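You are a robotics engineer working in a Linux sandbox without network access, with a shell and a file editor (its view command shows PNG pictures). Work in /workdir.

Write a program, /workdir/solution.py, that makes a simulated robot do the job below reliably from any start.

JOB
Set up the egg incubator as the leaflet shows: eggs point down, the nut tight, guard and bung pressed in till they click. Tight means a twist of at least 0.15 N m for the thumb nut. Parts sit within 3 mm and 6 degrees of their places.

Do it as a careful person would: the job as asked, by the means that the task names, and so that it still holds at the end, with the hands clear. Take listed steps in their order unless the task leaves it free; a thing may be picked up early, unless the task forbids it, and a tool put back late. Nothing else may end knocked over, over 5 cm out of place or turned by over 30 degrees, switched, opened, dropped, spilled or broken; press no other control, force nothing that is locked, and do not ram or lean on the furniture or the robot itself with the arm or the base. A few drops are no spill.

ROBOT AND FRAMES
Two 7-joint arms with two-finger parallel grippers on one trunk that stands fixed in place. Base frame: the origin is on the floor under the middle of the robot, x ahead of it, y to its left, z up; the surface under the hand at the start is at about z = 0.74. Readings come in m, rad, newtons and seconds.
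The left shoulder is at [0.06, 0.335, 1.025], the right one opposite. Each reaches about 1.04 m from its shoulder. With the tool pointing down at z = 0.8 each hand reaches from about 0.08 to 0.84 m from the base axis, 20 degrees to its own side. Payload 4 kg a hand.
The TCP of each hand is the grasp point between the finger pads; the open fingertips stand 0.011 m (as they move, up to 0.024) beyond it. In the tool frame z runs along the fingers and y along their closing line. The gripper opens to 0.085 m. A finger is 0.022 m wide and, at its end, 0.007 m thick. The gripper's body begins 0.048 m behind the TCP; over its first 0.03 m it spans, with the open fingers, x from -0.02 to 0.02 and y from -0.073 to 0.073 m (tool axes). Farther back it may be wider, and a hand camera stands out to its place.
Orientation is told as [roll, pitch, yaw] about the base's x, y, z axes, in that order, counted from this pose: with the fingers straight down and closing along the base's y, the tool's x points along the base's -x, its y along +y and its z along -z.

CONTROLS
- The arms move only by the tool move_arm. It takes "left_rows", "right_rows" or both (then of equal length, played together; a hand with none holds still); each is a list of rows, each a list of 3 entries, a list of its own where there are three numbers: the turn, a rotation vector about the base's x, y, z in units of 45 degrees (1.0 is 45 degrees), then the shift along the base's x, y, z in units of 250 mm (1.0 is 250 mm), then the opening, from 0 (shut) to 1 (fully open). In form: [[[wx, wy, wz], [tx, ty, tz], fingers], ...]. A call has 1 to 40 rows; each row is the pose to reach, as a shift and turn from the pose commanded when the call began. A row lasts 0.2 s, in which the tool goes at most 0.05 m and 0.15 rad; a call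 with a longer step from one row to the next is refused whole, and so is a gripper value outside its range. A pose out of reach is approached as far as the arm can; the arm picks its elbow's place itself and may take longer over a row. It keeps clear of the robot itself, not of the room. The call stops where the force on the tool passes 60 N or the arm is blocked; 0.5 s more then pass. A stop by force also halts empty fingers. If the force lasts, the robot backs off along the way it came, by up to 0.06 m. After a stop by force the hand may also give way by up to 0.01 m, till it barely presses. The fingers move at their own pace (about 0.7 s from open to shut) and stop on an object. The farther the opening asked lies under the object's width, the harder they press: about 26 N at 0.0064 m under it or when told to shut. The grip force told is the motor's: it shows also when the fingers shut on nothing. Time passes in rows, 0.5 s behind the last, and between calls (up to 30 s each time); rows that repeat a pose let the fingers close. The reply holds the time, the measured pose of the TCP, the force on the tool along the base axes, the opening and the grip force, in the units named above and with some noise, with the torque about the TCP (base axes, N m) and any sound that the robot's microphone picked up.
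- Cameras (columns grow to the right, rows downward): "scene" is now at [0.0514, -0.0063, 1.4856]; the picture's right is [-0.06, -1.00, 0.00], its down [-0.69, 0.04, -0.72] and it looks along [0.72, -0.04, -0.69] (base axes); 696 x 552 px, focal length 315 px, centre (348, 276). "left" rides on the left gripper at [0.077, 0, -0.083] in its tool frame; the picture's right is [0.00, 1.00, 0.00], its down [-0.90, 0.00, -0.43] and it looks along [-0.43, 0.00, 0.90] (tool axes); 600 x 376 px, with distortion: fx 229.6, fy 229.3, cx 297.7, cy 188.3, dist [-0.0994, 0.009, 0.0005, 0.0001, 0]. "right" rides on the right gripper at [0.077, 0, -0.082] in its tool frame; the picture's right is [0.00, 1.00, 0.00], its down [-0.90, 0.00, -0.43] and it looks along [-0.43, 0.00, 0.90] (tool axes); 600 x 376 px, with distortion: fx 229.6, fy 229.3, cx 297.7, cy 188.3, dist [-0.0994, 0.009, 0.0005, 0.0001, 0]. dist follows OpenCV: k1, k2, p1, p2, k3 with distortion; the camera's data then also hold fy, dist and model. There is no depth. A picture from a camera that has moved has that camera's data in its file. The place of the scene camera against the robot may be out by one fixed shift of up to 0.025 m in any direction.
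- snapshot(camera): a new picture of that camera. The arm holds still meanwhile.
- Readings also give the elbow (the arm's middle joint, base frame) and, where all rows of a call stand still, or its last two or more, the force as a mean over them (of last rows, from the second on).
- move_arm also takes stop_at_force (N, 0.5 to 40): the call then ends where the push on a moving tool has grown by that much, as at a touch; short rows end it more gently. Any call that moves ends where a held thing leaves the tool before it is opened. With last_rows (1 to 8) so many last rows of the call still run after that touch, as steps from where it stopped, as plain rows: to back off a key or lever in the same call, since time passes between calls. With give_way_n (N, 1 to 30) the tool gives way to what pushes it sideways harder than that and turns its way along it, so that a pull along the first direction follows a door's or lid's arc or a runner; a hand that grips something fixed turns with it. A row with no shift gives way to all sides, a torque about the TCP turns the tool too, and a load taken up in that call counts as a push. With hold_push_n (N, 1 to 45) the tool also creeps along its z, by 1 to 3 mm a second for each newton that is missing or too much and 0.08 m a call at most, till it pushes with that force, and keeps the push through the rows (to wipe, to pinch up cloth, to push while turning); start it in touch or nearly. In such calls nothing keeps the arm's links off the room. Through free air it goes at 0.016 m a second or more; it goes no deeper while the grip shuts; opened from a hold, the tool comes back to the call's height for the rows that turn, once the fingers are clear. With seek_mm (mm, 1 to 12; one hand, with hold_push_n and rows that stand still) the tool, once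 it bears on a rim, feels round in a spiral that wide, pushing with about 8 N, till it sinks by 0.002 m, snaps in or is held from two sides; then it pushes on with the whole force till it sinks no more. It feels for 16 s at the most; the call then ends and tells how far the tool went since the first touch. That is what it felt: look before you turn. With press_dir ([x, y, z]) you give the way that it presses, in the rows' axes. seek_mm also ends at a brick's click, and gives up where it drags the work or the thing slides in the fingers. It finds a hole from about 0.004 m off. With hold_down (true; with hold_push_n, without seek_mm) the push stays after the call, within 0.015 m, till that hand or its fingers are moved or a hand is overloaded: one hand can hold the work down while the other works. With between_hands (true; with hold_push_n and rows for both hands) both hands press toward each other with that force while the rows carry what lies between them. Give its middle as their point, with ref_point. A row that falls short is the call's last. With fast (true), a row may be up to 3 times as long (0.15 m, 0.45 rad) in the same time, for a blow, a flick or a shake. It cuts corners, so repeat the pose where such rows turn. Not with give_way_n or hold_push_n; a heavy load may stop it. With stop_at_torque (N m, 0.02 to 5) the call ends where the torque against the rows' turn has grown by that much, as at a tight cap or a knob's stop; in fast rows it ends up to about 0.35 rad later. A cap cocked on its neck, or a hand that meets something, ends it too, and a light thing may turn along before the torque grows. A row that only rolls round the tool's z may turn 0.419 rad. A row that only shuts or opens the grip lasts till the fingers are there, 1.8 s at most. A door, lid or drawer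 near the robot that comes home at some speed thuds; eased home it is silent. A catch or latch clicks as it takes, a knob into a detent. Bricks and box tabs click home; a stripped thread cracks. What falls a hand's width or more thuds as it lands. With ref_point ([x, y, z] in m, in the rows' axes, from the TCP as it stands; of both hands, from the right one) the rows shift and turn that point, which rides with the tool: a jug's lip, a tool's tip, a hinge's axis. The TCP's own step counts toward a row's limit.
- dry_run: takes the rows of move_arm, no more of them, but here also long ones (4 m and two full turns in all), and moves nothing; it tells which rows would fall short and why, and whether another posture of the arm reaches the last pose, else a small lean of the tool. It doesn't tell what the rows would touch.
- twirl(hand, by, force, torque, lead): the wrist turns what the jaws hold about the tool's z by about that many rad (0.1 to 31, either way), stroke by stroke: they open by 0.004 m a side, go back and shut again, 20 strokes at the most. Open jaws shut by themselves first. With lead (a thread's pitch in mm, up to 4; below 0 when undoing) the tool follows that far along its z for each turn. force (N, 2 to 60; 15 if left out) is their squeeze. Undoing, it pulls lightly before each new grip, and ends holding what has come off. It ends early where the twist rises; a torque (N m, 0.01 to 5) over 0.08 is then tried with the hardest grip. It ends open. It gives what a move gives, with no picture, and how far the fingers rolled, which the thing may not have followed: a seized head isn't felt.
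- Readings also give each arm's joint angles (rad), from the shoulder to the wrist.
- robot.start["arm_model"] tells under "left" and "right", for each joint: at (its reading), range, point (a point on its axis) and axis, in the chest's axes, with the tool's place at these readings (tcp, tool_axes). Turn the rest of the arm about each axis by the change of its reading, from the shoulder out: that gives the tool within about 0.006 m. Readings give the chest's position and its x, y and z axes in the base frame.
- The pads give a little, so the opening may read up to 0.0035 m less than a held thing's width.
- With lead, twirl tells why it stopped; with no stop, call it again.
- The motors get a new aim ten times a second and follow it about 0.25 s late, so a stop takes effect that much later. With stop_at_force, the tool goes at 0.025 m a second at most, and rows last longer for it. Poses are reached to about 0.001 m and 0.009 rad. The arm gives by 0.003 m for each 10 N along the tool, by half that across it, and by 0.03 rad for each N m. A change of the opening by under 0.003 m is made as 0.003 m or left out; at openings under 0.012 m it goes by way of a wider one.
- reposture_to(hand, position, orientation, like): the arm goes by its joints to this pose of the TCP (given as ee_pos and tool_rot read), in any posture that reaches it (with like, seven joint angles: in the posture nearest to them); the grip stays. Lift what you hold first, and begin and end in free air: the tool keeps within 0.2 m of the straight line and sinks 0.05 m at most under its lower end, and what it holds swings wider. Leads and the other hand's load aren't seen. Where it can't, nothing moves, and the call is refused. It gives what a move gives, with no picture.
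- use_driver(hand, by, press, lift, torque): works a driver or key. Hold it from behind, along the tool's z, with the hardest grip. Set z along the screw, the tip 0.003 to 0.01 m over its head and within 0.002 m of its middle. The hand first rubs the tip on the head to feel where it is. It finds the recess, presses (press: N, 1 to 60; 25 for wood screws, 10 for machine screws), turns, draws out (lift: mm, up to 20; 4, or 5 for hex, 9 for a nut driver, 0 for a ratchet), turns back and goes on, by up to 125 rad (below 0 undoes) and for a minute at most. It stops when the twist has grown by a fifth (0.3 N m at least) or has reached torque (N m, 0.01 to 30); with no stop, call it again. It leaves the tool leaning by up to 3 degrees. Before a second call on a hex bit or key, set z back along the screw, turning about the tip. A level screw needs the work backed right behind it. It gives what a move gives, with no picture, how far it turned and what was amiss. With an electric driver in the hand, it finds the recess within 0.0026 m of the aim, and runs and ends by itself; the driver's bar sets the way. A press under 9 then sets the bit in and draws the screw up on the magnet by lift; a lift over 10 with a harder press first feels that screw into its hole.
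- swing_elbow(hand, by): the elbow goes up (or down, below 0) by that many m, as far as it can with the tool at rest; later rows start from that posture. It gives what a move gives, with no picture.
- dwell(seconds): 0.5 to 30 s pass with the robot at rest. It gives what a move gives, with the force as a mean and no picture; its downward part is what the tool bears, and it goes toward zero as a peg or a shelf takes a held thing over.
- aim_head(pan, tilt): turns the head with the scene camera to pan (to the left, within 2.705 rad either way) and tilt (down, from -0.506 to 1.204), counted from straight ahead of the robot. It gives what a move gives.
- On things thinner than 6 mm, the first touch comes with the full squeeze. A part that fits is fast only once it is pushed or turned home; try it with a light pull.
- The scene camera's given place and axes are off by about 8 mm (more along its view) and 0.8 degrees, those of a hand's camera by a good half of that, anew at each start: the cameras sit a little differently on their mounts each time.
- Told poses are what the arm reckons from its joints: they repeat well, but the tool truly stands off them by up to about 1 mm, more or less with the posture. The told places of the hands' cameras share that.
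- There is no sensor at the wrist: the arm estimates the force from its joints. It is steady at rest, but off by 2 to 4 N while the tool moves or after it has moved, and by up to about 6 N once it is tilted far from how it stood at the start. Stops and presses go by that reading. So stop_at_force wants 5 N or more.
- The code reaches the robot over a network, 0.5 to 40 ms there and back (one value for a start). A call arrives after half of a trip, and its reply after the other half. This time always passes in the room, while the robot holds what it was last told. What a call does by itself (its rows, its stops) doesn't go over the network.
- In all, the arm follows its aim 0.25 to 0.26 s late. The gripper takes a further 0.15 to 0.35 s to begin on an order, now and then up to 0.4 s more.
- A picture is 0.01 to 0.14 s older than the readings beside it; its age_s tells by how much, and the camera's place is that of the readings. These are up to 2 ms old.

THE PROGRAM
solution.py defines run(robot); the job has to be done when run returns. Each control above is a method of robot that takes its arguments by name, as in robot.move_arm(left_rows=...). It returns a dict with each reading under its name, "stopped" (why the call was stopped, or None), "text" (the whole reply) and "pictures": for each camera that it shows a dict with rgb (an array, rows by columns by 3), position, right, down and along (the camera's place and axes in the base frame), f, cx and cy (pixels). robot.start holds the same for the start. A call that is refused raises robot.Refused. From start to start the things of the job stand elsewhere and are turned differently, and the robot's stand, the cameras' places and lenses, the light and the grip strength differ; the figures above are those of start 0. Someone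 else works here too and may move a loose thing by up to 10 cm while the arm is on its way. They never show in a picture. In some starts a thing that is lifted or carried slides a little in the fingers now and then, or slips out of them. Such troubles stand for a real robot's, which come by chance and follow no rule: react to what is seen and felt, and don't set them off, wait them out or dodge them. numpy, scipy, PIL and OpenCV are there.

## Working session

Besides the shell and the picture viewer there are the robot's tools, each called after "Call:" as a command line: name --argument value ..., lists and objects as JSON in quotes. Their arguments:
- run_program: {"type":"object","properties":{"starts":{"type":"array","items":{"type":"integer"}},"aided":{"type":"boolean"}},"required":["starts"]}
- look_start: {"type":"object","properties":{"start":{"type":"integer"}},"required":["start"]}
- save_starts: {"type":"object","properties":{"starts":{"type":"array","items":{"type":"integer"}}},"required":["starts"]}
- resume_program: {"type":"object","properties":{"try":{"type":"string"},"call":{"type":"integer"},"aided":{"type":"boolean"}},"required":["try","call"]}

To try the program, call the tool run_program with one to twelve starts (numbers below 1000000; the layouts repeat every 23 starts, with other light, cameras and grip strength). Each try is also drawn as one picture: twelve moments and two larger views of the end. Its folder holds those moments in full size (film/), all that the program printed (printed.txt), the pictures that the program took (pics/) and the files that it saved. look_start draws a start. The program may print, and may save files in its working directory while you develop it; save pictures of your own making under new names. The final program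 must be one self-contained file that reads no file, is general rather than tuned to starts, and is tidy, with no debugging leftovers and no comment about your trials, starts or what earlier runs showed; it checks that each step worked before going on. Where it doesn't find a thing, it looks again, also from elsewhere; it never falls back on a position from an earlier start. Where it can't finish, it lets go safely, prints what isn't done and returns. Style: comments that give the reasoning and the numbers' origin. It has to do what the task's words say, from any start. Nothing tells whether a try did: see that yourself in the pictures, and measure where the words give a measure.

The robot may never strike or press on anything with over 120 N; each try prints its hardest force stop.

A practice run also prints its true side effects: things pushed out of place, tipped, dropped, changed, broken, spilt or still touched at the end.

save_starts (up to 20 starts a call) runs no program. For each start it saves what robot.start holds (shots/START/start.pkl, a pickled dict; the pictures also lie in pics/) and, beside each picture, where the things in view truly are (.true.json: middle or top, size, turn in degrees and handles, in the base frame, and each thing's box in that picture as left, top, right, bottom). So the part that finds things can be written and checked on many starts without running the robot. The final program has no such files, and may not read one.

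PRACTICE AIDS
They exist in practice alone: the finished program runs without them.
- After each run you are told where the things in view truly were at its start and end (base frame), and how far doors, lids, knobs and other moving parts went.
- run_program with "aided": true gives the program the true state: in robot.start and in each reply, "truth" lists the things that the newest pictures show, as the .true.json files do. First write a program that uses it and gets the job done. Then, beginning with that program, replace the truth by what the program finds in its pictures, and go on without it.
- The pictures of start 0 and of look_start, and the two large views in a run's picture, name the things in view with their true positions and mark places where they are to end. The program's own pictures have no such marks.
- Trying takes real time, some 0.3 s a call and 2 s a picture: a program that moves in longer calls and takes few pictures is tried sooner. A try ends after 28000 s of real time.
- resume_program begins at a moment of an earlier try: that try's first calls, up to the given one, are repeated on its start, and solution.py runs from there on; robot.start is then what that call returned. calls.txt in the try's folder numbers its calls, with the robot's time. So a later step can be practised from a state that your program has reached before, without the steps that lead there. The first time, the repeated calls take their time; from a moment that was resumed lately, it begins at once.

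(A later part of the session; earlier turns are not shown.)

```bash
cd /workdir && wc -l src/*.py && cat build.sh && cat src/p1_shapes.py
```

```text
  104 src/dev_hooks.py
  302 src/p1_shapes.py
  472 src/p2_vision.py
  404 src/p3_arm.py
  572 src/p4_job.py
 1854 total
#!/bin/bash
# build.sh [dev]  -> solution.py
cd /workdir
cat src/p1_shapes.py src/p2_vision.py src/p3_arm.py src/p4_job.py > solution.py
if [ "$1" = dev ]; then cat src/dev_hooks.py >> solution.py; fi
python3 -m py_compile solution.py && wc -l solution.py
"""Sets up the egg incubator in the order of its leaflet.

Pot, guard, egg plate, thumb nut, six eggs, cover, bung and thermometer are each found by colour, measured by
fitting their outline to the hand cameras' pictures, carried by whichever hand can do it, and checked in place.
"""
import functools
import itertools

import cv2
import numpy as np
from scipy.ndimage import gaussian_filter1d
from scipy.spatial.transform import Rotation

MM = 1e-3
DEG = np.pi / 180
TABLE = 0.74
SHOULDER_Y = 0.335
UP = np.array([0.0, 0.0, 1.0])


class Trouble(Exception):
    """A step went wrong; the text says how."""


class Moved(Trouble):
    """A thing isn't where it was last seen."""


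def turn(vector):
    return Rotation.from_rotvec(vector).as_matrix()


def wrap(angle):
    return (angle + np.pi) % (2 * np.pi) - np.pi


def unit(v):
    return v / np.linalg.norm(v, axis=-1, keepdims=True)


def ramp(x, low, high):
    return np.clip((x - low) / (high - low), 0, 1)


# ---------------------------------------------------------------------------------------------------------------
# Shapes. Sizes are in mm, measured on the parts in close pictures from several sides. A part's origin is the
# middle of its foot, with z up as it stands in the finished incubator.
# ---------------------------------------------------------------------------------------------------------------

def box(x, y, z0, z1, half_x, half_y):
    """A solid: its middle, its half sizes, whether it is round about z, and the radius of its edges."""
    return [x, y, (z0 + z1) / 2, half_x, half_y, (z1 - z0) / 2, 0, 0]


def drum(x, y, z0, z1, radius, edge=0):
    return [x, y, (z0 + z1) / 2, radius, radius, (z1 - z0) / 2, 1, edge]


def circle(x, y, z, radius, n=40):
    a = np.arange(n) * 2 * np.pi / n
    return np.c_[x + radius * np.cos(a), y + radius * np.sin(a), np.full(n, z)]


def tube(x, y, z0, z1, radius):
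    return np.vstack([circle(x, y, z0, radius), circle(x, y, z1, radius)])


def corners(half_x, half_y, *heights):
    return np.array([[i * half_x, j * half_y, z] for z in heights for i in (-1, 1) for j in (-1, 1)], float)


class Outline:
    """The convex outline of some points, and what its edge looks like.

    The picture's `channel` is higher inside than outside if sign is 1, lower if it is -1. `colour` is the part's
    colour beside the edge. Edges lower than `above` lie in the part's own shadow and would bias a fit.
    """

    def __init__(self, points, channel, colour=None, sign=1, above=-1, gap=3.0):
        self.points = np.asarray(points) * MM
        self.channel, self.colour, self.sign, self.above, self.gap = channel, colour, sign, above * MM, gap


class Shape:
    """A kind of thing: solids to keep clear of, outlines to fit, and the coloured patch that gives it away."""

    def __init__(self, solids, outlines=(), middle=0, patch=None, clear=()):
        table = np.array(solids, float)
        self.centres, self.halves, self.edges = table[:, :3] * MM, table[:, 3:6] * MM, table[:, 7] * MM
        self.round = table[:, 6] > 0
        self.opaque = np.array([k not in clear for k in range(len(table))])
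        self.outlines, self.patch = outlines, patch
        self.middle = UP * middle * MM
        self.radius = np.max(np.linalg.norm(np.abs(self.centres - self.middle) + self.halves, axis=1))
        self.low, self.high = (self.centres - self.halves).min(0), (self.centres + self.halves).max(0)

    def distance(self, points, opaque_only=False):
        """Signed distance of points, given in the shape's own frame, from its solids."""
        best = np.full(points.shape[:-1], 1.0)
        for k in np.flatnonzero(self.opaque | (not opaque_only)):
            d = np.abs(points - self.centres[k])
            half = self.halves[k] - self.edges[k]
            if self.round[k]:
                parts = [np.hypot(d[..., 0], d[..., 1]) - half[0], d[..., 2] - half[2]]
            else:
                parts = [d[..., i] - half[i] for i in range(3)]
            outside = np.sqrt(sum(np.maximum(q, 0) ** 2 for q in parts))
            best = np.minimum(best, outside + np.minimum(np.maximum.reduce(parts), 0) - self.edges[k])
        return best


def skin(centre, half, step):
    """Points on the faces of a box, at most `step` apart."""
    axes = [np.linspace(-h, h, int(np.ceil(2 * h / step)) + 1) for h in half]
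    grid = np.stack(np.meshgrid(*axes), -1).reshape(-1, 3)
    return centre + grid[np.any(np.abs(grid) == half, 1)]


def egg_points():
    t = np.linspace(0.1, np.pi - 0.1, 26)
    radii = 21.1 * np.sin(t) * (1 - 0.14 * np.cos(t) + 0.04 * np.cos(t) ** 2)
    return np.vstack([circle(0, 0, z, r, 32) for z, r in zip(28.8 * (1 - np.cos(t)), radii)])


POSTS = [(-57, 0), (117, 0), (61, 0), (61, 51), (61, -51), (-1, 51), (-1, -51)]
EGG_HOLES = [(x, y) for x in (0, -62, 62) for y in (-32, 32)]
STAND_HOLES = [(x, y) for x in (0, -62, 62) for y in (-30, 30)]

# patch = (colour, height, half length, half width); no half width means that it is round.
SHAPES = {
    'base': Shape(
        [box(0, 0, 0, 22, 140, 80), drum(-100, 0, 22, 30, 27), drum(61, 0, 42, 64, 3)]
        + [box(0, s * 75, 0, 42, 140, 5) for s in (-1, 1)] + [box(s * 135, 0, 0, 42, 5, 80) for s in (-1, 1)]
        + [box(0, s * 78, 0, 50.5, 140, 2) for s in (-1, 1)] + [box(s * 138, 0, 0, 50.5, 2, 80) for s in (-1, 1)]
        + [drum(x, y, 22, 42, 6) for x, y in POSTS] + [drum(-1, s * 51, 42, 53, 3) for s in (-1, 1)],
        [Outline(corners(140, 80, 2, 50.5), 'yellow', 'yellow', above=45, gap=5),
         Outline(tube(-100, 0, 23, 30, 27.3), 'white', above=28),
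         Outline(circle(-100, 0, 30, 23.3), 'white', sign=-1)]
        + [Outline(tube(x, y, 23.5, 41.2, 6.3), 'white', above=27) for x, y in POSTS],
        25, ('yellow', 42, 140, 80)),
    'plate': Shape(
        [box(0, 0, 0, 6, 93, 62), drum(-31, 0, 6, 34, 8)],
        [Outline(corners(93, 62, 0, 5.8), 'green', 'green', above=5, gap=5),
         Outline(tube(-31, 0, 6, 34, 8), 'any', above=12)]
        + [Outline(circle(x, y, 5.8, 17.8), 'green', 'green', -1, gap=4) for x, y in EGG_HOLES]
        + [Outline(circle(x, y, 5.8, 3.3), 'green', sign=-1, gap=1.5) for x, y in ((31, 0), (-31, 51), (-31, -51))],
        10, ('green', 6, 93, 62)),
    'pot': Shape(
        [drum(0, 0, 0, 36, 23)],
        [Outline(tube(0, 0, 0.5, 36.5, 22.8), 'blue', 'blue', above=4),
         Outline(circle(0, 0, 36.3, 19.5), 'light', 'blue', -1)],
        18, ('blue', 25, 24)),
    'guard': Shape(
        [drum(0, 0, 0, 6, 19), drum(0, 0, 6, 9, 23), drum(0, 0, 9, 25, 8)],
        [Outline(circle(0, 0, 9, 23.1), 'white', 'white', gap=2),
         Outline(circle(0, 0, 25, 6.6), 'any', gap=2)],
        12, ('white', 10, 22)),
    'nut': Shape(
        [drum(0, 0, 0, 8, 8), drum(0, 0, 8, 22, 13)],
        [Outline(circle(0, 0, 22.2, 13.1), 'any', 'grey', gap=2), Outline(circle(0, 0, 22.2, 3.4), 'dark', gap=1),
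         Outline(tube(0, 0, 8.8, 22, 13.3), 'any', gap=3)],
        11, ('grey', 19, 14)),
    'bung': Shape(
        [drum(0, 0, 0, 6, 10), drum(0, 0, 6, 20, 13.3)],
        [Outline(np.vstack([tube(0, 0, 6.2, 19, 13.2), circle(0, 0, 20, 12.2)]), 'any', 'blue', gap=2),
         Outline(tube(0, 0, 0.3, 6, 9.8), 'any', 'blue', gap=2)],
        10, ('blue', 16, 14)),
    'egg': Shape(
        [drum(0, 0, 9.5, 57.5, 21.3, 21), drum(0, 0, 0, 34, 16.3, 16)],
        [Outline(egg_points(), 'hue', 'shell', gap=2.5)],
        30, ('shell', 32, 21)),
    'cover': Shape(
        [box(0, 0, 0, 68, 135, 75), box(0, 0, 68, 88, 30, 6)],
        [Outline(corners(29.5, 6, 68, 87.8), 'yellow', 'yellow'),
         Outline(corners(135, 75, 0, 68), 'blue', above=60, gap=6),
         Outline(circle(-100, 0, 68, 17), 'blue'), Outline(circle(-100, 0, 68, 13.4), 'blue', sign=-1),
         Outline(circle(95, 0, 68, 7.3), 'dark', gap=2), Outline(circle(95, 0, 68, 5.4), 'dark', sign=-1, gap=2)],
        44, ('yellow', 84, 30, 8), clear=[0]),
    'thermometer': Shape(
        [drum(0, 0, 33, 46.5, 15), drum(0, 0, 0, 33, 1.8)],
        [Outline(tube(0, 0, 33, 46.3, 14.8), 'any', gap=2), Outline(tube(0, 0, 0.5, 33, 1.6), 'any', gap=2)],
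        39.7, ('metal', 18, 12)),
    'stand': Shape(
        [box(0, 0, 0, 30, 93, 60)],
        [Outline(corners(93, 60, 30), 'light', 'wood', gap=5)]
        + [Outline(circle(x, y, 30, 18), 'light', 'wood', -1, gap=4) for x, y in STAND_HOLES],
        15, ('wood', 30, 93, 60)),
    'block': Shape(
        [box(0, 0, 0, 30, 25, 25)],
        [Outline(corners(25, 25, 30), 'light', 'wood'), Outline(circle(0, 0, 30, 2.5), 'dark', gap=1.5)],
        15, ('wood', 30, 25, 25)),
    # The leaflet is an A3 board that leans back on its strut; its origin is the middle of its lower edge.
    # It is found less exactly than the parts, so it is given 10 mm more all round.
    'leaflet': Shape([box(55, 0, 0, 300, 65, 222)], middle=150),
}


class Thing:
    """A shape at a place: axes R and origin p in the robot's base frame."""

    def __init__(self, kind, R, p, shape=None):
        self.kind, self.R, self.p = kind, np.array(R, float), np.array(p, float)
        self.shape = shape or SHAPES[kind]
        self.score = self.seen = self.evidence = 0.0      # how pictures bear it out: see rate

    def copy(self):
        return Thing(self.kind, self.R, self.p, self.shape)

    def at(self, *mm):
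        return self.p + self.R @ np.array(mm) * MM

    @property
    def middle(self):
        return self.p + self.R @ self.shape.middle

    @property
    def yaw(self):
        return np.arctan2(self.R[1, 0], self.R[0, 0])

    @property
    def tilt(self):
        return np.arccos(np.clip(self.R[2, 2], -1, 1))

    def shift(self, by, rotation=np.zeros(3)):
        """Moves the thing and turns it about its middle."""
        middle = self.middle + by
        self.R = turn(rotation) @ self.R
        self.p = middle - self.R @ self.shape.middle

    def distance(self, points, opaque_only=False):
        return self.shape.distance((points - self.p) @ self.R, opaque_only)

    def gap(self, points, far=40 * MM):
        """As distance, but quick for many points, since it doesn't tell how much more than `far` it is."""
        gaps = np.full(points.shape[:-1], far)
        near = np.sum((points - self.middle) ** 2, -1) < (self.shape.radius + far) ** 2
        local = (points[near] - self.p) @ self.R
        boxed = np.all((local > self.shape.low - far) & (local < self.shape.high + far), 1)
        near[near] = boxed
        gaps[near] = np.minimum(self.shape.distance(local[boxed]), far)
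        return gaps

    def moved(self, R, p):
        """This thing in an outer frame, in which its present frame has axes R and origin p."""
        return Thing(self.kind, R @ self.R, p + R @ self.p, self.shape)

    def seen_from(self, R, p):
        """This thing in the frame with axes R and origin p."""
        return self.moved(R.T, -R.T @ p)


# How each kind can rest on the table: the tilt of its axis (degrees) and the height of its middle (mm).
# A lying egg dips its point by 11 degrees; the thermometer lies on the rim of its head or stands on its dial.
RESTS = {'egg': [(0, 30), (79, 20.7)], 'thermometer': [(90, 15), (180, 7)], 'pot': [(0, 18), (90, 23), (180, 18)],
         'nut': [(0, 11), (90, 13), (180, 11)], 'bung': [(0, 10), (90, 13.3), (180, 10)]}


def resting(kind, xy, yaw=0.0, rest=None):
    """A thing on the table with its middle over xy; if it lies, its top points along yaw."""
    tilt, height = rest or (0, SHAPES[kind].middle[2] / MM)
    R = turn(UP * yaw) @ turn([0, tilt * DEG, 0])
    return Thing(kind, R, np.array([xy[0], xy[1], TABLE + height * MM]) - R @ SHAPES[kind].middle)


def holder_seats(kind, things):
    """The free places in the egg stand, where an egg's point is 12 mm over the table, or in the thermometer's block."""
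    seats = {('egg', 'stand'): [(x, y, 12) for x, y in STAND_HOLES], ('thermometer', 'block'): [(0, 0, 4)]}
    places = [Thing(kind, np.eye(3), holder.at(*seat)) for holder in things
              for seat in seats.get((kind, holder.kind), [])]
    return [place for place in places if all(t.kind != kind or t.distance(place.middle) > 10 * MM for t in things)]


def finger_reach(opening):
    """How far the fingertips stand beyond the TCP: they swing on 57 mm links, from 11 mm open to 24 mm shut."""
    swing = (opening / 2 - 5 * MM) / (57.15 * MM)
    return min(24 * MM, 11 * MM + 57.15 * MM * (np.sqrt(1 - swing ** 2) - 0.755))


def hand_solids(opening):
    """The hand in its tool frame (mm), measured with the other hand's camera; the fingers come first."""
    face, tip = opening / 2 / MM, finger_reach(opening) / MM

    def span(side, y0, y1, z0, z1, half_x):
        return box(0, side * (y0 + y1) / 2, z0, z1, half_x, (y1 - y0) / 2)

    fingers = [solid for s in (-1, 1) for solid in (
        span(s, face, face + 7.5, tip - 38, tip, 11), span(s, face + 7, face + 13.5, tip - 40, tip - 6, 7),
        span(s, face, face + 17, tip - 50, tip - 35, 14), span(s, face + 5, face + 32, tip - 58, tip - 42, 14),
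        span(s, 10, min(70, face + 44), -92, tip - 54, 19))]
    return fingers + [box(0, 0, -100, -48, 21, 38), drum(0, 0, -230, -100, 39), box(-45, 0, -121, -83, 10, 19),
                      box(83, 0, -115, -82, 17, 16), box(60, 0, -172, -135, 25, 46)]


def hand_points(opening):
    """Points on the hand's surface (tool frame) for tests of clearance: close together on the fingers' ends,
    and 4 mm outside the rest, which is less well known and swings farther."""
    points = []
    for k, solid in enumerate(np.array(hand_solids(opening), float)):
        centre, half = solid[:3], solid[3:6]
        grid = skin(centre, half, 8) if k < 10 and k % 5 < 2 else skin(centre, half + 4 * (k % 5 == 4 or k > 9), 26)
        points.append(grid[grid[:, 2] > centre[2] + half[2] - 45])
    return np.vstack(points) * MM
```

```bash
cd /workdir && cat src/p2_vision.py
```

```text
# ---------------------------------------------------------------------------------------------------------------
# Seeing
# ---------------------------------------------------------------------------------------------------------------

class Camera:
    """What is learnt about a hand camera during the run."""

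    def __init__(self):
        self.told = None             # its axes and place in the tool's frame, as its first picture tells them
        self.mount = np.zeros(6)     # true place less told place: shift and rotation in the camera's axes
        self.table_colour = None     # all colours are judged against the table's, which cancels the light's cast
        self.calibrated = False


def lookup(image, uv):
    """The image's values at points uv (..., 2), interpolated."""
    flat = uv.reshape(-1, 2).astype(np.float32)
    padded = np.vstack([flat, np.zeros((512 - len(flat) % 512, 2), np.float32)]).reshape(-1, 512, 2)
    values = cv2.remap(image, padded, None, cv2.INTER_LINEAR, borderMode=cv2.BORDER_REPLICATE)
    return values.reshape((-1,) + image.shape[2:])[:len(flat)].reshape(uv.shape[:-1] + image.shape[2:])


class View:
    """A picture of a hand camera, with the camera's place and the hand that hides part of it."""

    def __init__(self, picture, camera, tool_R, tool_p, opening, held=None):
        self.rgb, self.camera, self.held = picture['rgb'], camera, held
        if camera.told is None:
            u, _, vt = np.linalg.svd(np.array([picture['right'], picture['down'], picture['along']]).T)
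            camera.told = tool_R.T @ u @ vt, tool_R.T @ (picture['position'] - tool_p)
        # The told places of camera and tool differ by up to 1 mm. Only the tool's is used, so that both agree.
        self.told_R, self.told_p = tool_R @ camera.told[0], tool_p + tool_R @ camera.told[1]
        self.focal = np.array([picture['f'], picture.get('fy', picture['f'])])
        self.centre = np.array([picture['cx'], picture['cy']])
        self.dist = np.array(picture.get('dist', np.zeros(5)), float)
        self.hand = Thing('hand', tool_R, tool_p, Shape(hand_solids(opening)[:11]))
        self.cache = {}

    @property
    def R(self):
        return self.told_R @ turn(self.camera.mount[3:])

    @property
    def p(self):
        return self.told_p + self.told_R @ self.camera.mount[:3]

    def pixels(self, local):
        depth = np.maximum(local[..., 2], 5 * MM)
        x, y = local[..., 0] / depth, local[..., 1] / depth
        k1, k2, p1, p2, k3 = self.dist
        r2 = x * x + y * y
        bend = 1 + r2 * (k1 + r2 * (k2 + r2 * k3))
        return np.stack([x * bend + 2 * p1 * x * y + p2 * (r2 + 2 * x * x),
                         y * bend + p1 * (r2 + 2 * y * y) + 2 * p2 * x * y], -1) * self.focal + self.centre

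    def project(self, points):
        return self.pixels((points - self.p) @ self.R)

    def shows(self, points, border=6):
        local = (points - self.p) @ self.R
        uv = self.pixels(local)
        ahead = np.hypot(local[..., 0], local[..., 1]) < 1.9 * local[..., 2]
        return ahead & np.all((uv > border) & (uv < np.array(self.rgb.shape[1::-1]) - border), -1)

    def free_of_hand(self):
        """1 where the picture isn't hidden by the fingers or by what they hold."""
        mask = np.ones(self.rgb.shape[:2], np.float32)
        for thing in filter(None, (self.hand, self.held)):
            for centre, half in zip(thing.shape.centres[thing.shape.opaque], thing.shape.halves[thing.shape.opaque]):
                points = skin(centre, half + 3 * MM, 20 * MM) @ thing.R.T + thing.p
                uv = self.project(points[self.shows(points, -200)])
                if len(uv):
                    cv2.fillConvexPoly(mask, cv2.convexHull(uv.astype(np.int32)), 0)
        return mask

    def log_colour(self):
        smooth = cv2.GaussianBlur(self.rgb.astype(np.float32), (0, 0), 1.0) + 4
        red, green, blue = np.log(smooth).transpose(2, 0, 1)
        return np.dstack([red - green, blue - green, green])

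    def colour(self, name):
        """How well each pixel has this colour, 0 to 1. The limits lie midway between the parts' colours."""
        if name not in self.cache:
            a, b, light = (self.log_colour() - self.camera.table_colour).astype(np.float32).transpose(2, 0, 1)
            grey = ramp(b - a, 0.13, 0.24) * ramp(b - a, 0.75, 0.55)
            tan = ramp(b, -0.04, -0.11) * ramp(b, -0.75, -0.55) * ramp(a, 0.5, 0.35)
            self.cache[name] = {
                'yellow': lambda: ramp(b, -0.45, -0.7) * ramp(np.abs(a), 0.35, 0.2),
                'blue': lambda: ramp(b - a, 0.6, 0.9) * ramp(b, 0.2, 0.35),
                'green': lambda: ramp(a, -0.3, -0.5) * ramp(b, 0.2, 0.05),
                'white': lambda: grey * ramp(light, 0.1, 0.4),
                # The nut is glossy: its top looks anything from black to as light as the white guard.
                'grey': lambda: np.maximum(grey, ramp(light, -0.9, -1.3) * ramp(b - a, 0, 0.1) * ramp(b - a, 0.75, 0.55)),
                'shell': lambda: tan * ramp(a, 0.02, 0.065),
                'wood': lambda: tan * ramp(a, 0.09, 0.05) * ramp(a, -0.2, -0.1) * ramp(light, -0.2, 0.1),
                'table': lambda: ramp(np.hypot(a, b - 0.02), 0.15, 0.1) * ramp(np.abs(light), 0.6, 0.45),
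                'metal': lambda: metal_map(a, b, light),
            }[name]().astype(np.float32)
        return self.cache[name]

    def channel(self, name):
        """A mix of red, green and blue in which a part stands out. 'any' keeps brightness and both hues;
        'hue' plays brightness down, since the shading of an egg is steeper than its edge in the shadow."""
        key = 'channel ' + name
        if key not in self.cache:
            r, g, b = (self.rgb * np.float32(100 / np.exp(self.camera.table_colour[2]))).transpose(2, 0, 1)
            self.cache[key] = np.ascontiguousarray({
                'yellow': lambda: g - b, 'green': lambda: g - r, 'blue': lambda: b - r,
                'white': lambda: np.minimum(np.minimum(r, g), b), 'light': lambda: (r + g + b) / 3,
                'dark': lambda: -(r + g + b) / 3, 'any': lambda: np.dstack([(r + g + b) / 3, r - g, g - b]),
                'hue': lambda: np.dstack([0.15 * (r + g + b), r - g, g - b]),
            }[name](), np.float32)
        return self.cache[key]

    def slopes(self, name, blur):
        key = name, blur
        if key not in self.cache:
            smooth = np.atleast_3d(cv2.GaussianBlur(self.channel(name), (0, 0), blur))
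            self.cache[key] = [np.ascontiguousarray(g).squeeze() for g in np.gradient(smooth, axis=(1, 0))]
        return self.cache[key]


def metal_map(a, b, light):
    """Polished steel mirrors the room: it is greyer than the table just around it, and lighter or darker."""
    def local(x):
        return x - cv2.resize(cv2.medianBlur(cv2.resize(x, None, fx=1 / 12, fy=1 / 12), 5), x.shape[::-1])

    greyer, lighter = local(b - a), local(light)
    return ramp(greyer + 0.15 * np.abs(lighter), 0.04, 0.16) * ramp(b - a, 0.7, 0.5) * ramp(b - a, -0.05, 0.03)


def learn_table_colour(views):
    """The table fills most of the area before the robot, so its colour is the median there."""
    grid = np.mgrid[0.3:0.8:0.01, -0.5:0.45:0.01, TABLE:TABLE + 0.5].reshape(3, -1).T
    found = []
    for view in views:
        uv = view.project(grid[view.shows(grid)])
        found.append(lookup(view.log_colour(), uv)[lookup(view.free_of_hand(), uv) > 0.5])
    found = np.vstack(found)
    near = np.linalg.norm((found - np.median(found, 0))[:, :2], axis=1) < 0.1
    views[0].camera.table_colour = np.median(found[near], 0)


RAY_STEPS = np.cumsum(np.r_[2, np.linspace(1.5, 5, 44)]) * MM


def hidden(view, points, thing, others):
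    """Which points of a thing lie behind something.

    Each line of sight is followed from the point for 150 mm, and from the camera as far as hand and load reach.
    """
    rays = unit(view.p - points)
    steps = points[:, None] + rays[:, None] * RAY_STEPS[:, None]
    blocked = np.zeros(len(points), bool)
    for other in [thing] + [o for o in others if o is not thing]:
        to_other = other.middle - points
        along = np.clip(np.sum(to_other * rays, 1), 0, RAY_STEPS[-1])
        near = ~blocked & (np.linalg.norm(to_other - along[:, None] * rays, axis=1) < other.shape.radius + 2 * MM)
        if near.any():
            # A line of sight grazes the thing's own surface, and begins on whatever the thing touches.
            margin = -0.7 * MM if other is thing else np.minimum(0.15 * RAY_STEPS - 1.5 * MM, 1.2 * MM)
            # What lies under the cover shows through one pane; through two, little is left.
            under = np.all(np.abs((thing.middle - other.p) @ other.R)[:2] < other.shape.high[:2])
            blocked[near] = np.any(other.distance(steps[near], under) < margin, 1)
    margin = 1.5 * MM if view.camera.calibrated else 6 * MM
    for other, reach in ((view.hand, 0.146), (view.held, 0.26)):
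        if other and other is not thing:
            out = np.arange(0.05, reach, 3 * MM)
            before = out < np.linalg.norm(points - view.p, axis=1)[:, None] - 2 * MM
            blocked |= np.any((other.distance(view.p - rays[:, None] * out[:, None], True) < margin) & before, 1)
    return blocked


class Edges:
    """Points on the outlines of a thing as a view should show them, with the outward normals in the picture."""

    def __init__(self, view, thing, others):
        R, p = view.R, view.p
        points, ahead, index = [np.zeros((0, 3))], [np.zeros((0, 3))], [np.zeros(0, int)]
        for k, outline in enumerate(thing.shape.outlines):
            world = outline.points @ thing.R.T + thing.p
            local = (world - p) @ R
            if local[:, 2].min() < 10 * MM:
                continue
            flat = local[:, :2] / local[:, 2:] * view.focal
            i = cv2.convexHull(flat.astype(np.float32), returnPoints=False)[:, 0]
            j = np.roll(i, -1)
            lengths = np.linalg.norm(flat[j] - flat[i], axis=1)
            ends = np.r_[0, np.cumsum(lengths)]
            along = np.arange(outline.gap / 2, ends[-1], max(outline.gap, ends[-1] / 400))
            e = np.searchsorted(ends, along) - 1
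            i, j, t = i[e], j[e], (along - ends[e]) / lengths[e]
            t = t * local[i, 2] / (t * local[i, 2] + (1 - t) * local[j, 2])
            keep = outline.points[i, 2] * (1 - t) + outline.points[j, 2] * t > outline.above
            points.append((world[i] + (world[j] - world[i]) * t[:, None])[keep])
            ahead.append(unit(world[j] - world[i])[keep])
            index.append(np.full(keep.sum(), k))
        points, ahead, index = np.vstack(points), np.vstack(ahead), np.concatenate(index)
        self.total = max(len(points), 1)
        keep = view.shows(points)
        if keep.any():
            keep[keep] = ~hidden(view, points[keep], thing, others)
        self.view, self.points, self.index = view, points[keep], index[keep]
        self.uv = view.project(self.points)
        tangent = unit(view.project(self.points + 0.1 * MM * ahead[keep]) - self.uv)
        self.normals = np.c_[tangent[:, 1], -tangent[:, 0]]
        self.groups = [(thing.shape.outlines[k], self.index == k) for k in np.unique(self.index)]
        # Through the cover edges stay sharp, but colours fade.
        self.coloured = view.held is None or view.held.kind != 'cover'
        # Pixels per metre by which each point moves in the picture as it moves along the base's axes.
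        self.motion = np.stack([view.project(self.points + 0.1 * MM * axis) - self.uv for axis in np.eye(3)], -1) / (
            0.1 * MM)

    def measure(self, reach):
        """Finds the real edge along each normal: its offset (px) and a weight that is 0 where there is none."""
        offsets, weights = np.zeros(len(self.uv)), np.zeros(len(self.uv))
        s = np.arange(-reach - 1.5, reach + 1.6, 0.25)
        for outline, chosen in self.groups:
            uv, n = self.uv[chosen], self.normals[chosen]
            line = uv[:, None] + n[:, None] * s[:, None]
            image = self.view.channel(outline.channel)
            profile = sum(lookup(image, line + k * n[:, None, ::-1] * [-1, 1]) for k in (-1, 0, 1)) / 3
            slope = 4 * gaussian_filter1d(profile, 2.5, axis=1, order=1, mode='nearest')
            slope = np.linalg.norm(slope, axis=2) if image.ndim == 3 else -outline.sign * slope
            merit = np.tanh(slope / 25) * np.exp(-0.5 * (s / reach) ** 2)
            if outline.colour and self.coloured:
                merit = merit * (0.15 + lookup(self.view.colour(outline.colour), line - 2 * outline.sign * n[:, None]))
            peak = (slope[:, 1:-1] >= slope[:, :-2]) & (slope[:, 1:-1] > slope[:, 2:])
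            k, row = np.argmax(merit[:, 1:-1] * peak, 1) + 1, np.arange(len(uv))
            before, top, after = slope[row, k - 1], slope[row, k], slope[row, k + 1]
            offsets[chosen] = s[k] + 0.25 * np.clip((after - before) / np.maximum(
                2 * (2 * top - before - after), 1e-6), -1, 1)
            # The grain of the pictures alone gives slopes of 1 to 2 grey levels a pixel.
            weights[chosen] = ramp(top, 2, 6) * peak[row, k - 1]
        return offsets, weights

    def colour_match(self):
        match = np.ones(len(self.uv))
        for outline, chosen in self.groups:
            if outline.colour and self.coloured:
                beside = self.uv[chosen] - 2.5 * outline.sign * self.normals[chosen]
                match[chosen] = ramp(lookup(self.view.colour(outline.colour), beside), -0.1, 0.5)
        return match


def on_table(thing):
    """The ways in which a thing on a level surface is free, as columns of shift and turn, one sigma each."""
    turns = thing.kind in ('base', 'plate', 'cover', 'stand', 'block') or 0.5 < thing.tilt < np.pi - 0.5
    return np.diag([10 * MM, 10 * MM, 0, 0, 0, 10 * DEG * turns])


def fit(thing, views, others=(), reaches=(4, 2.5, 1.5), freedom=None, calibrate=False):
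    """Moves the thing (and, to calibrate, the camera on its mount) until its outlines lie on the pictures' edges.

    Sets and returns thing.score, the share of the outline in sight that an edge of the right colour confirms.
    """
    if not views:
        return rate(thing, views)
    freedom = on_table(thing) if freedom is None else freedom
    mount_sigma = np.r_[[6 * MM] * 3, [0.6 * DEG] * 3] * calibrate
    camera = views[0].camera
    gone = np.r_[np.zeros(6), camera.mount / np.maximum(mount_sigma, 1e-9) * calibrate]
    for reach in reaches:
        rows, offsets, weights = [], [], []
        for view in views:
            edges = Edges(view, thing, others)
            push = np.einsum('ni,nij->nj', edges.normals, edges.motion)
            own = np.c_[push, np.cross(edges.points - thing.middle, push)] @ freedom
            mount = -np.c_[push @ view.R, np.cross(edges.points - view.p, push) @ view.R] * mount_sigma
            offset, weight = edges.measure(reach)
            rows.append(np.c_[own, mount]), offsets.append(offset), weights.append(weight)
        rows, offsets, weights = np.vstack(rows), np.concatenate(offsets), np.concatenate(weights)
        step = np.zeros(12)
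        for scale in np.linspace(reach, 0.25 * reach, 6):
            # Neighbouring points err alike, so each counts as if it were good to a whole pixel only.
            w = weights / (1 + ((offsets - rows @ step) / scale) ** 2)
            step = np.linalg.solve(rows.T @ (rows * w[:, None]) + np.eye(12), rows.T @ (w * offsets) - gone)
        gone += step
        move = freedom @ step[:6]
        thing.shift(move[:3], move[3:])
        camera.mount = camera.mount + mount_sigma * step[6:]
    return rate(thing, views, others)


def rate(thing, views, others=()):
    """The share of the visible outline that the pictures confirm; thing.seen is the share that is visible."""
    good = count = total = 0
    for view in views:
        edges = Edges(view, thing, others)
        offsets, weights = edges.measure(2)
        good += np.sum(weights * np.exp(-0.5 * (offsets / 0.9) ** 2) * edges.colour_match())
        count, total = count + len(offsets), total + edges.total
    thing.score, thing.seen, thing.evidence = good / (count + 5), count / max(total, 1), good - 0.35 * count
    return thing.score


def outline_shift(view, thing, moved):
    """By how many pixels (root mean square) the visible outline of a thing shifts if it takes another pose."""
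    edges = Edges(view, thing, [])
    uv = view.project((edges.points - thing.p) @ thing.R @ moved.R.T + moved.p)
    return np.sqrt(np.sum(np.sum((uv - edges.uv) * edges.normals, 1) ** 2) / (len(uv) + 1))


def slide(thing, views, others, radius):
    """Slides the thing over a grid on the table to where its outlines meet the most edges; returns that merit."""
    step = max(radius / 9, 1.0 * MM)
    grid = np.mgrid[-radius:radius + step / 2:step, -radius:radius + step / 2:step].reshape(2, -1).T
    merit, count = np.zeros(len(grid)), 0
    for view in views:
        edges = Edges(view, thing, others)
        blur = float(np.clip(np.round(0.5 * step * view.focal[0] / np.linalg.norm(thing.middle - view.p)), 1, 3))
        count += len(edges.uv)
        for outline, chosen in edges.groups:
            n = edges.normals[chosen]
            uv = edges.uv[chosen] + np.einsum('nij,gj->gni', edges.motion[chosen][..., :2], grid)
            gx, gy = [lookup(g, uv).reshape(uv.shape[:2] + (-1,)) for g in view.slopes(outline.channel, blur)]
            across, along = gx * n[:, :1] + gy * n[:, 1:], gx * n[:, 1:] - gy * n[:, :1]
            across = np.linalg.norm(across, axis=2) if gx.shape[2] > 1 else -outline.sign * across[..., 0]
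            value = np.tanh(np.maximum(across - 0.7 * np.linalg.norm(along, axis=2), 0) * blur / 6)
            if outline.colour:
                value *= 0.25 + 0.75 * lookup(view.colour(outline.colour), uv - 2.5 * outline.sign * n)
            merit += value.sum(1)
    thing.shift(np.r_[grid[np.argmax(merit)], 0])
    return merit.max() / (count + 10)


CELL = 3 * MM
AREA = np.moveaxis(np.mgrid[0.18:1.05:CELL, -0.85:0.75:CELL], 0, -1)


def top_map(views, colour, height):
    """The colour seen from above on a level plane, over AREA; steep and near views count most."""
    points = np.dstack([AREA, np.full(AREA.shape[:2], TABLE + height)])
    total, weights = np.zeros(AREA.shape[:2]), np.zeros(AREA.shape[:2])
    for view in views:
        uv, away = view.project(points), points - view.p
        weight = (0.3 * np.abs(away[..., 2]) / np.sum(away ** 2, 2)) ** 3
        weight = np.minimum(weight, 1) * view.shows(points, 2) * lookup(view.free_of_hand(), uv)
        total += weight * lookup(view.colour(colour), uv)
        weights += weight
    return (total / (weights + 2e-3)).astype(np.float32)


def match_patch(picture, inside, border, yaws, count, spacing):
    """The best places (merit, xy, yaw) for a patch with colour where inside(x, y) and none where border(x, y)."""
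    span = np.arange(-80, 81) * CELL
    x, y = np.meshgrid(span, span, indexing='ij')
    merits = []
    for yaw in yaws:
        u, v = np.cos(yaw) * x + np.sin(yaw) * y, np.cos(yaw) * y - np.sin(yaw) * x
        plus, minus = inside(u, v), border(u, v) & ~inside(u, v)
        cut = min(np.argmax((plus | minus).any(0)), np.argmax((plus | minus).any(1)))
        kernel = (plus / plus.sum() - minus / minus.sum())[cut:161 - cut, cut:161 - cut]
        merits.append(cv2.filter2D(picture, -1, kernel.astype(np.float32), borderType=cv2.BORDER_CONSTANT))
    merit, which = np.max(merits, 0), np.argmax(merits, 0)
    found = []
    for _ in range(count):
        cell = np.unravel_index(np.argmax(merit), merit.shape)
        found.append((merit[cell], AREA[cell], yaws[which[cell]]))
        merit[np.linalg.norm(AREA - AREA[cell], axis=2) < spacing] = -1
    return found


def covered(things, height):
    """The cells of AREA that these things stand on."""
    mask = np.zeros(AREA.shape[:2], bool)
    for thing in things:
        near = np.linalg.norm(AREA - thing.middle[:2], axis=2) < thing.shape.radius
        points = np.c_[AREA[near], np.full(near.sum(), TABLE + height)]
        mask[near] |= thing.distance(points) < 2 * MM
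    return mask


def best_views(views, point, count=3):
    """The views that show a point best: from near, and clear of the fingers."""
    ring = point + circle(0, 0, 0, 0.02, 6)
    merits = [np.mean(view.shows(ring) * lookup(view.free_of_hand(), view.project(ring)))
              / np.linalg.norm(point - view.p) for view in views]
    return [views[k] for k in np.argsort(merits)[::-1][:count] if merits[k] > 0.3 * max(merits)]


def guesses(kind, xy, yaw, things):
    """The poses that a thing seen at about xy may have, each with whether it is free to slide."""
    if len(SHAPES[kind].patch) == 4:
        return [(resting(kind, xy, yaw + flip), True) for flip in (0, np.pi)[:1 if kind in ('stand', 'block') else 2]]
    poses = []
    for rest in RESTS.get(kind, [None]):
        lying = rest is not None and 45 < rest[0] < 135
        poses += [(resting(kind, xy, a, rest), True) for a in np.arange(0, 360, 20 if lying else 360) * DEG]
    return poses + [(seat, False) for seat in holder_seats(kind, things) if np.linalg.norm(seat.p[:2] - xy) < 30 * MM]


def identify(kind, xy, yaw, views, things, lift):
    """The pose near xy that fits the views best, as a list that is empty if there is none."""
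    views = best_views(views, np.r_[xy, TABLE + SHAPES[kind].patch[1] * MM], 4 if SHAPES[kind].radius > 0.1 else 3)
    if not views:
        return []
    near = [t for t in things if np.linalg.norm(t.middle[:2] - xy) < t.shape.radius + SHAPES[kind].radius + 0.1]
    ranked = []
    for thing, free in guesses(kind, xy, yaw, near):
        thing.shift(lift * UP)
        merit = slide(thing, views, near, (14 if free else 3) * MM)
        if not free or all(t.distance(thing.middle) > 7 * MM for t in near):
            ranked.append((merit, thing))
    ranked.sort(key=lambda entry: -entry[0])
    # The best of each way to rest is fitted, and the runner-up too, since a lying thing may lie end for end.
    best_of_rest = {(round(t.tilt, 1), round(t.middle[2], 3)): t for _, t in ranked[::-1]}
    finalists = [t for m, t in ranked if m > 0.6 * ranked[0][0] and t in best_of_rest.values()]
    for thing in list(finalists):
        if 0.5 < thing.tilt < np.pi - 0.5:
            finalists.append(thing.copy())
            finalists[-1].shift(np.zeros(3), UP * np.pi)
    for thing in finalists:
        fit(thing, views, near)
    # Things stand upright far more often than not, so another pose has to fit clearly better.
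    return sorted(finalists, key=lambda t: t.evidence * (1.08 if t.tilt < 0.1 else 1))[-1:]


# The least score that confirms a thing where it is expected; glass and wood give only part of their outline.
ENOUGH = {'cover': 0.3, 'stand': 0.3, 'base': 0.35, 'block': 0.35, 'nut': 0.5}
# Among many places some fit by chance, so a search has to do better by this much: from afar, and from close by.
SURE_FROM_AFAR, SURE_FROM_NEAR = 0.18, 0.08


def enough(thing, margin=0):
    return thing.score > ENOUGH.get(thing.kind, 0.42) + margin


def search(kind, views, things, count=1, around=None, lift=0):
    """The best places, `lift` above the table and apart from the known things, for `count` things of a kind.

    Up to two runners-up are returned as well. around = (point, radius) narrows the search.
    """
    colour, height, half_x, *half_y = SHAPES[kind].patch
    a = half_x * MM
    picture = top_map(views, colour, height * MM + lift)
    holders = {'egg': 'stand', 'thermometer': 'block'}.get(kind)
    picture[covered([t for t in things if t.kind != holders], lift + 8 * MM)] = 0
    picture[covered([t for t in things if t.kind == kind], lift + height * MM)] = 0
    picture[np.hypot(AREA[..., 0], np.abs(AREA[..., 1]) - SHOULDER_Y) > 0.9 + a] = 0     # out of reach
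    if around:
        picture[np.linalg.norm(AREA - around[0][:2], axis=2) > around[1] + SHAPES[kind].radius] = 0
    if half_y:
        b = half_y[0] * MM
        seeds = match_patch(picture, lambda u, v: (np.abs(u) < a) & (np.abs(v) < b),
                            lambda u, v: (np.abs(u) < a + 15 * MM) & (np.abs(v) < b + 15 * MM),
                            np.arange(0, 180, 3) * DEG, count + 3, 1.5 * a)
    else:
        seeds = match_patch(picture, lambda u, v: np.hypot(u, v) < a, lambda u, v: np.hypot(u, v) < a + 12 * MM,
                            [0.0], count + (7 if kind == 'thermometer' else 4), 1.5 * a)
    seeds = [(xy, yaw) for merit, xy, yaw in seeds if merit > max(0.08, 0.3 * seeds[0][0])]
    if kind == 'thermometer':
        # In its block it shows its dial, and little steel.
        seeds = [(seat.p[:2], 0) for seat in holder_seats(kind, things)] + seeds
    found = []
    for xy, yaw in seeds:
        if sum(t.score > 0.65 for t in found) < count:
            found += identify(kind, xy, yaw, views, things + [t for t in found if t.score > 0.55], lift)
    found.sort(key=lambda t: -t.score)
    return [t for k, t in enumerate(found)
            if all(np.linalg.norm(t.middle - better.middle) > 30 * MM for better in found[:k])][:count + 2]


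def find_leaflet(views):
    """The leaflet's lower edge is the long line where the table turns white, at the far side."""
    picture = np.maximum(top_map(views, 'white', 5 * MM), 0) * (AREA[..., 0] > 0.6)
    merit, xy, yaw = match_patch(picture, lambda u, v: (u > 0) & (u < 20 * MM) & (np.abs(v) < 0.21),
                                 lambda u, v: (u > -20 * MM) & (u < 20 * MM) & (np.abs(v) < 0.235),
                                 np.arange(-20, 21, 2) * DEG, 1, 0)[0]
    return [Thing('leaflet', turn(UP * yaw) @ turn([0, 24 * DEG, 0]), np.r_[xy, TABLE])] if merit > 0.25 else []
```

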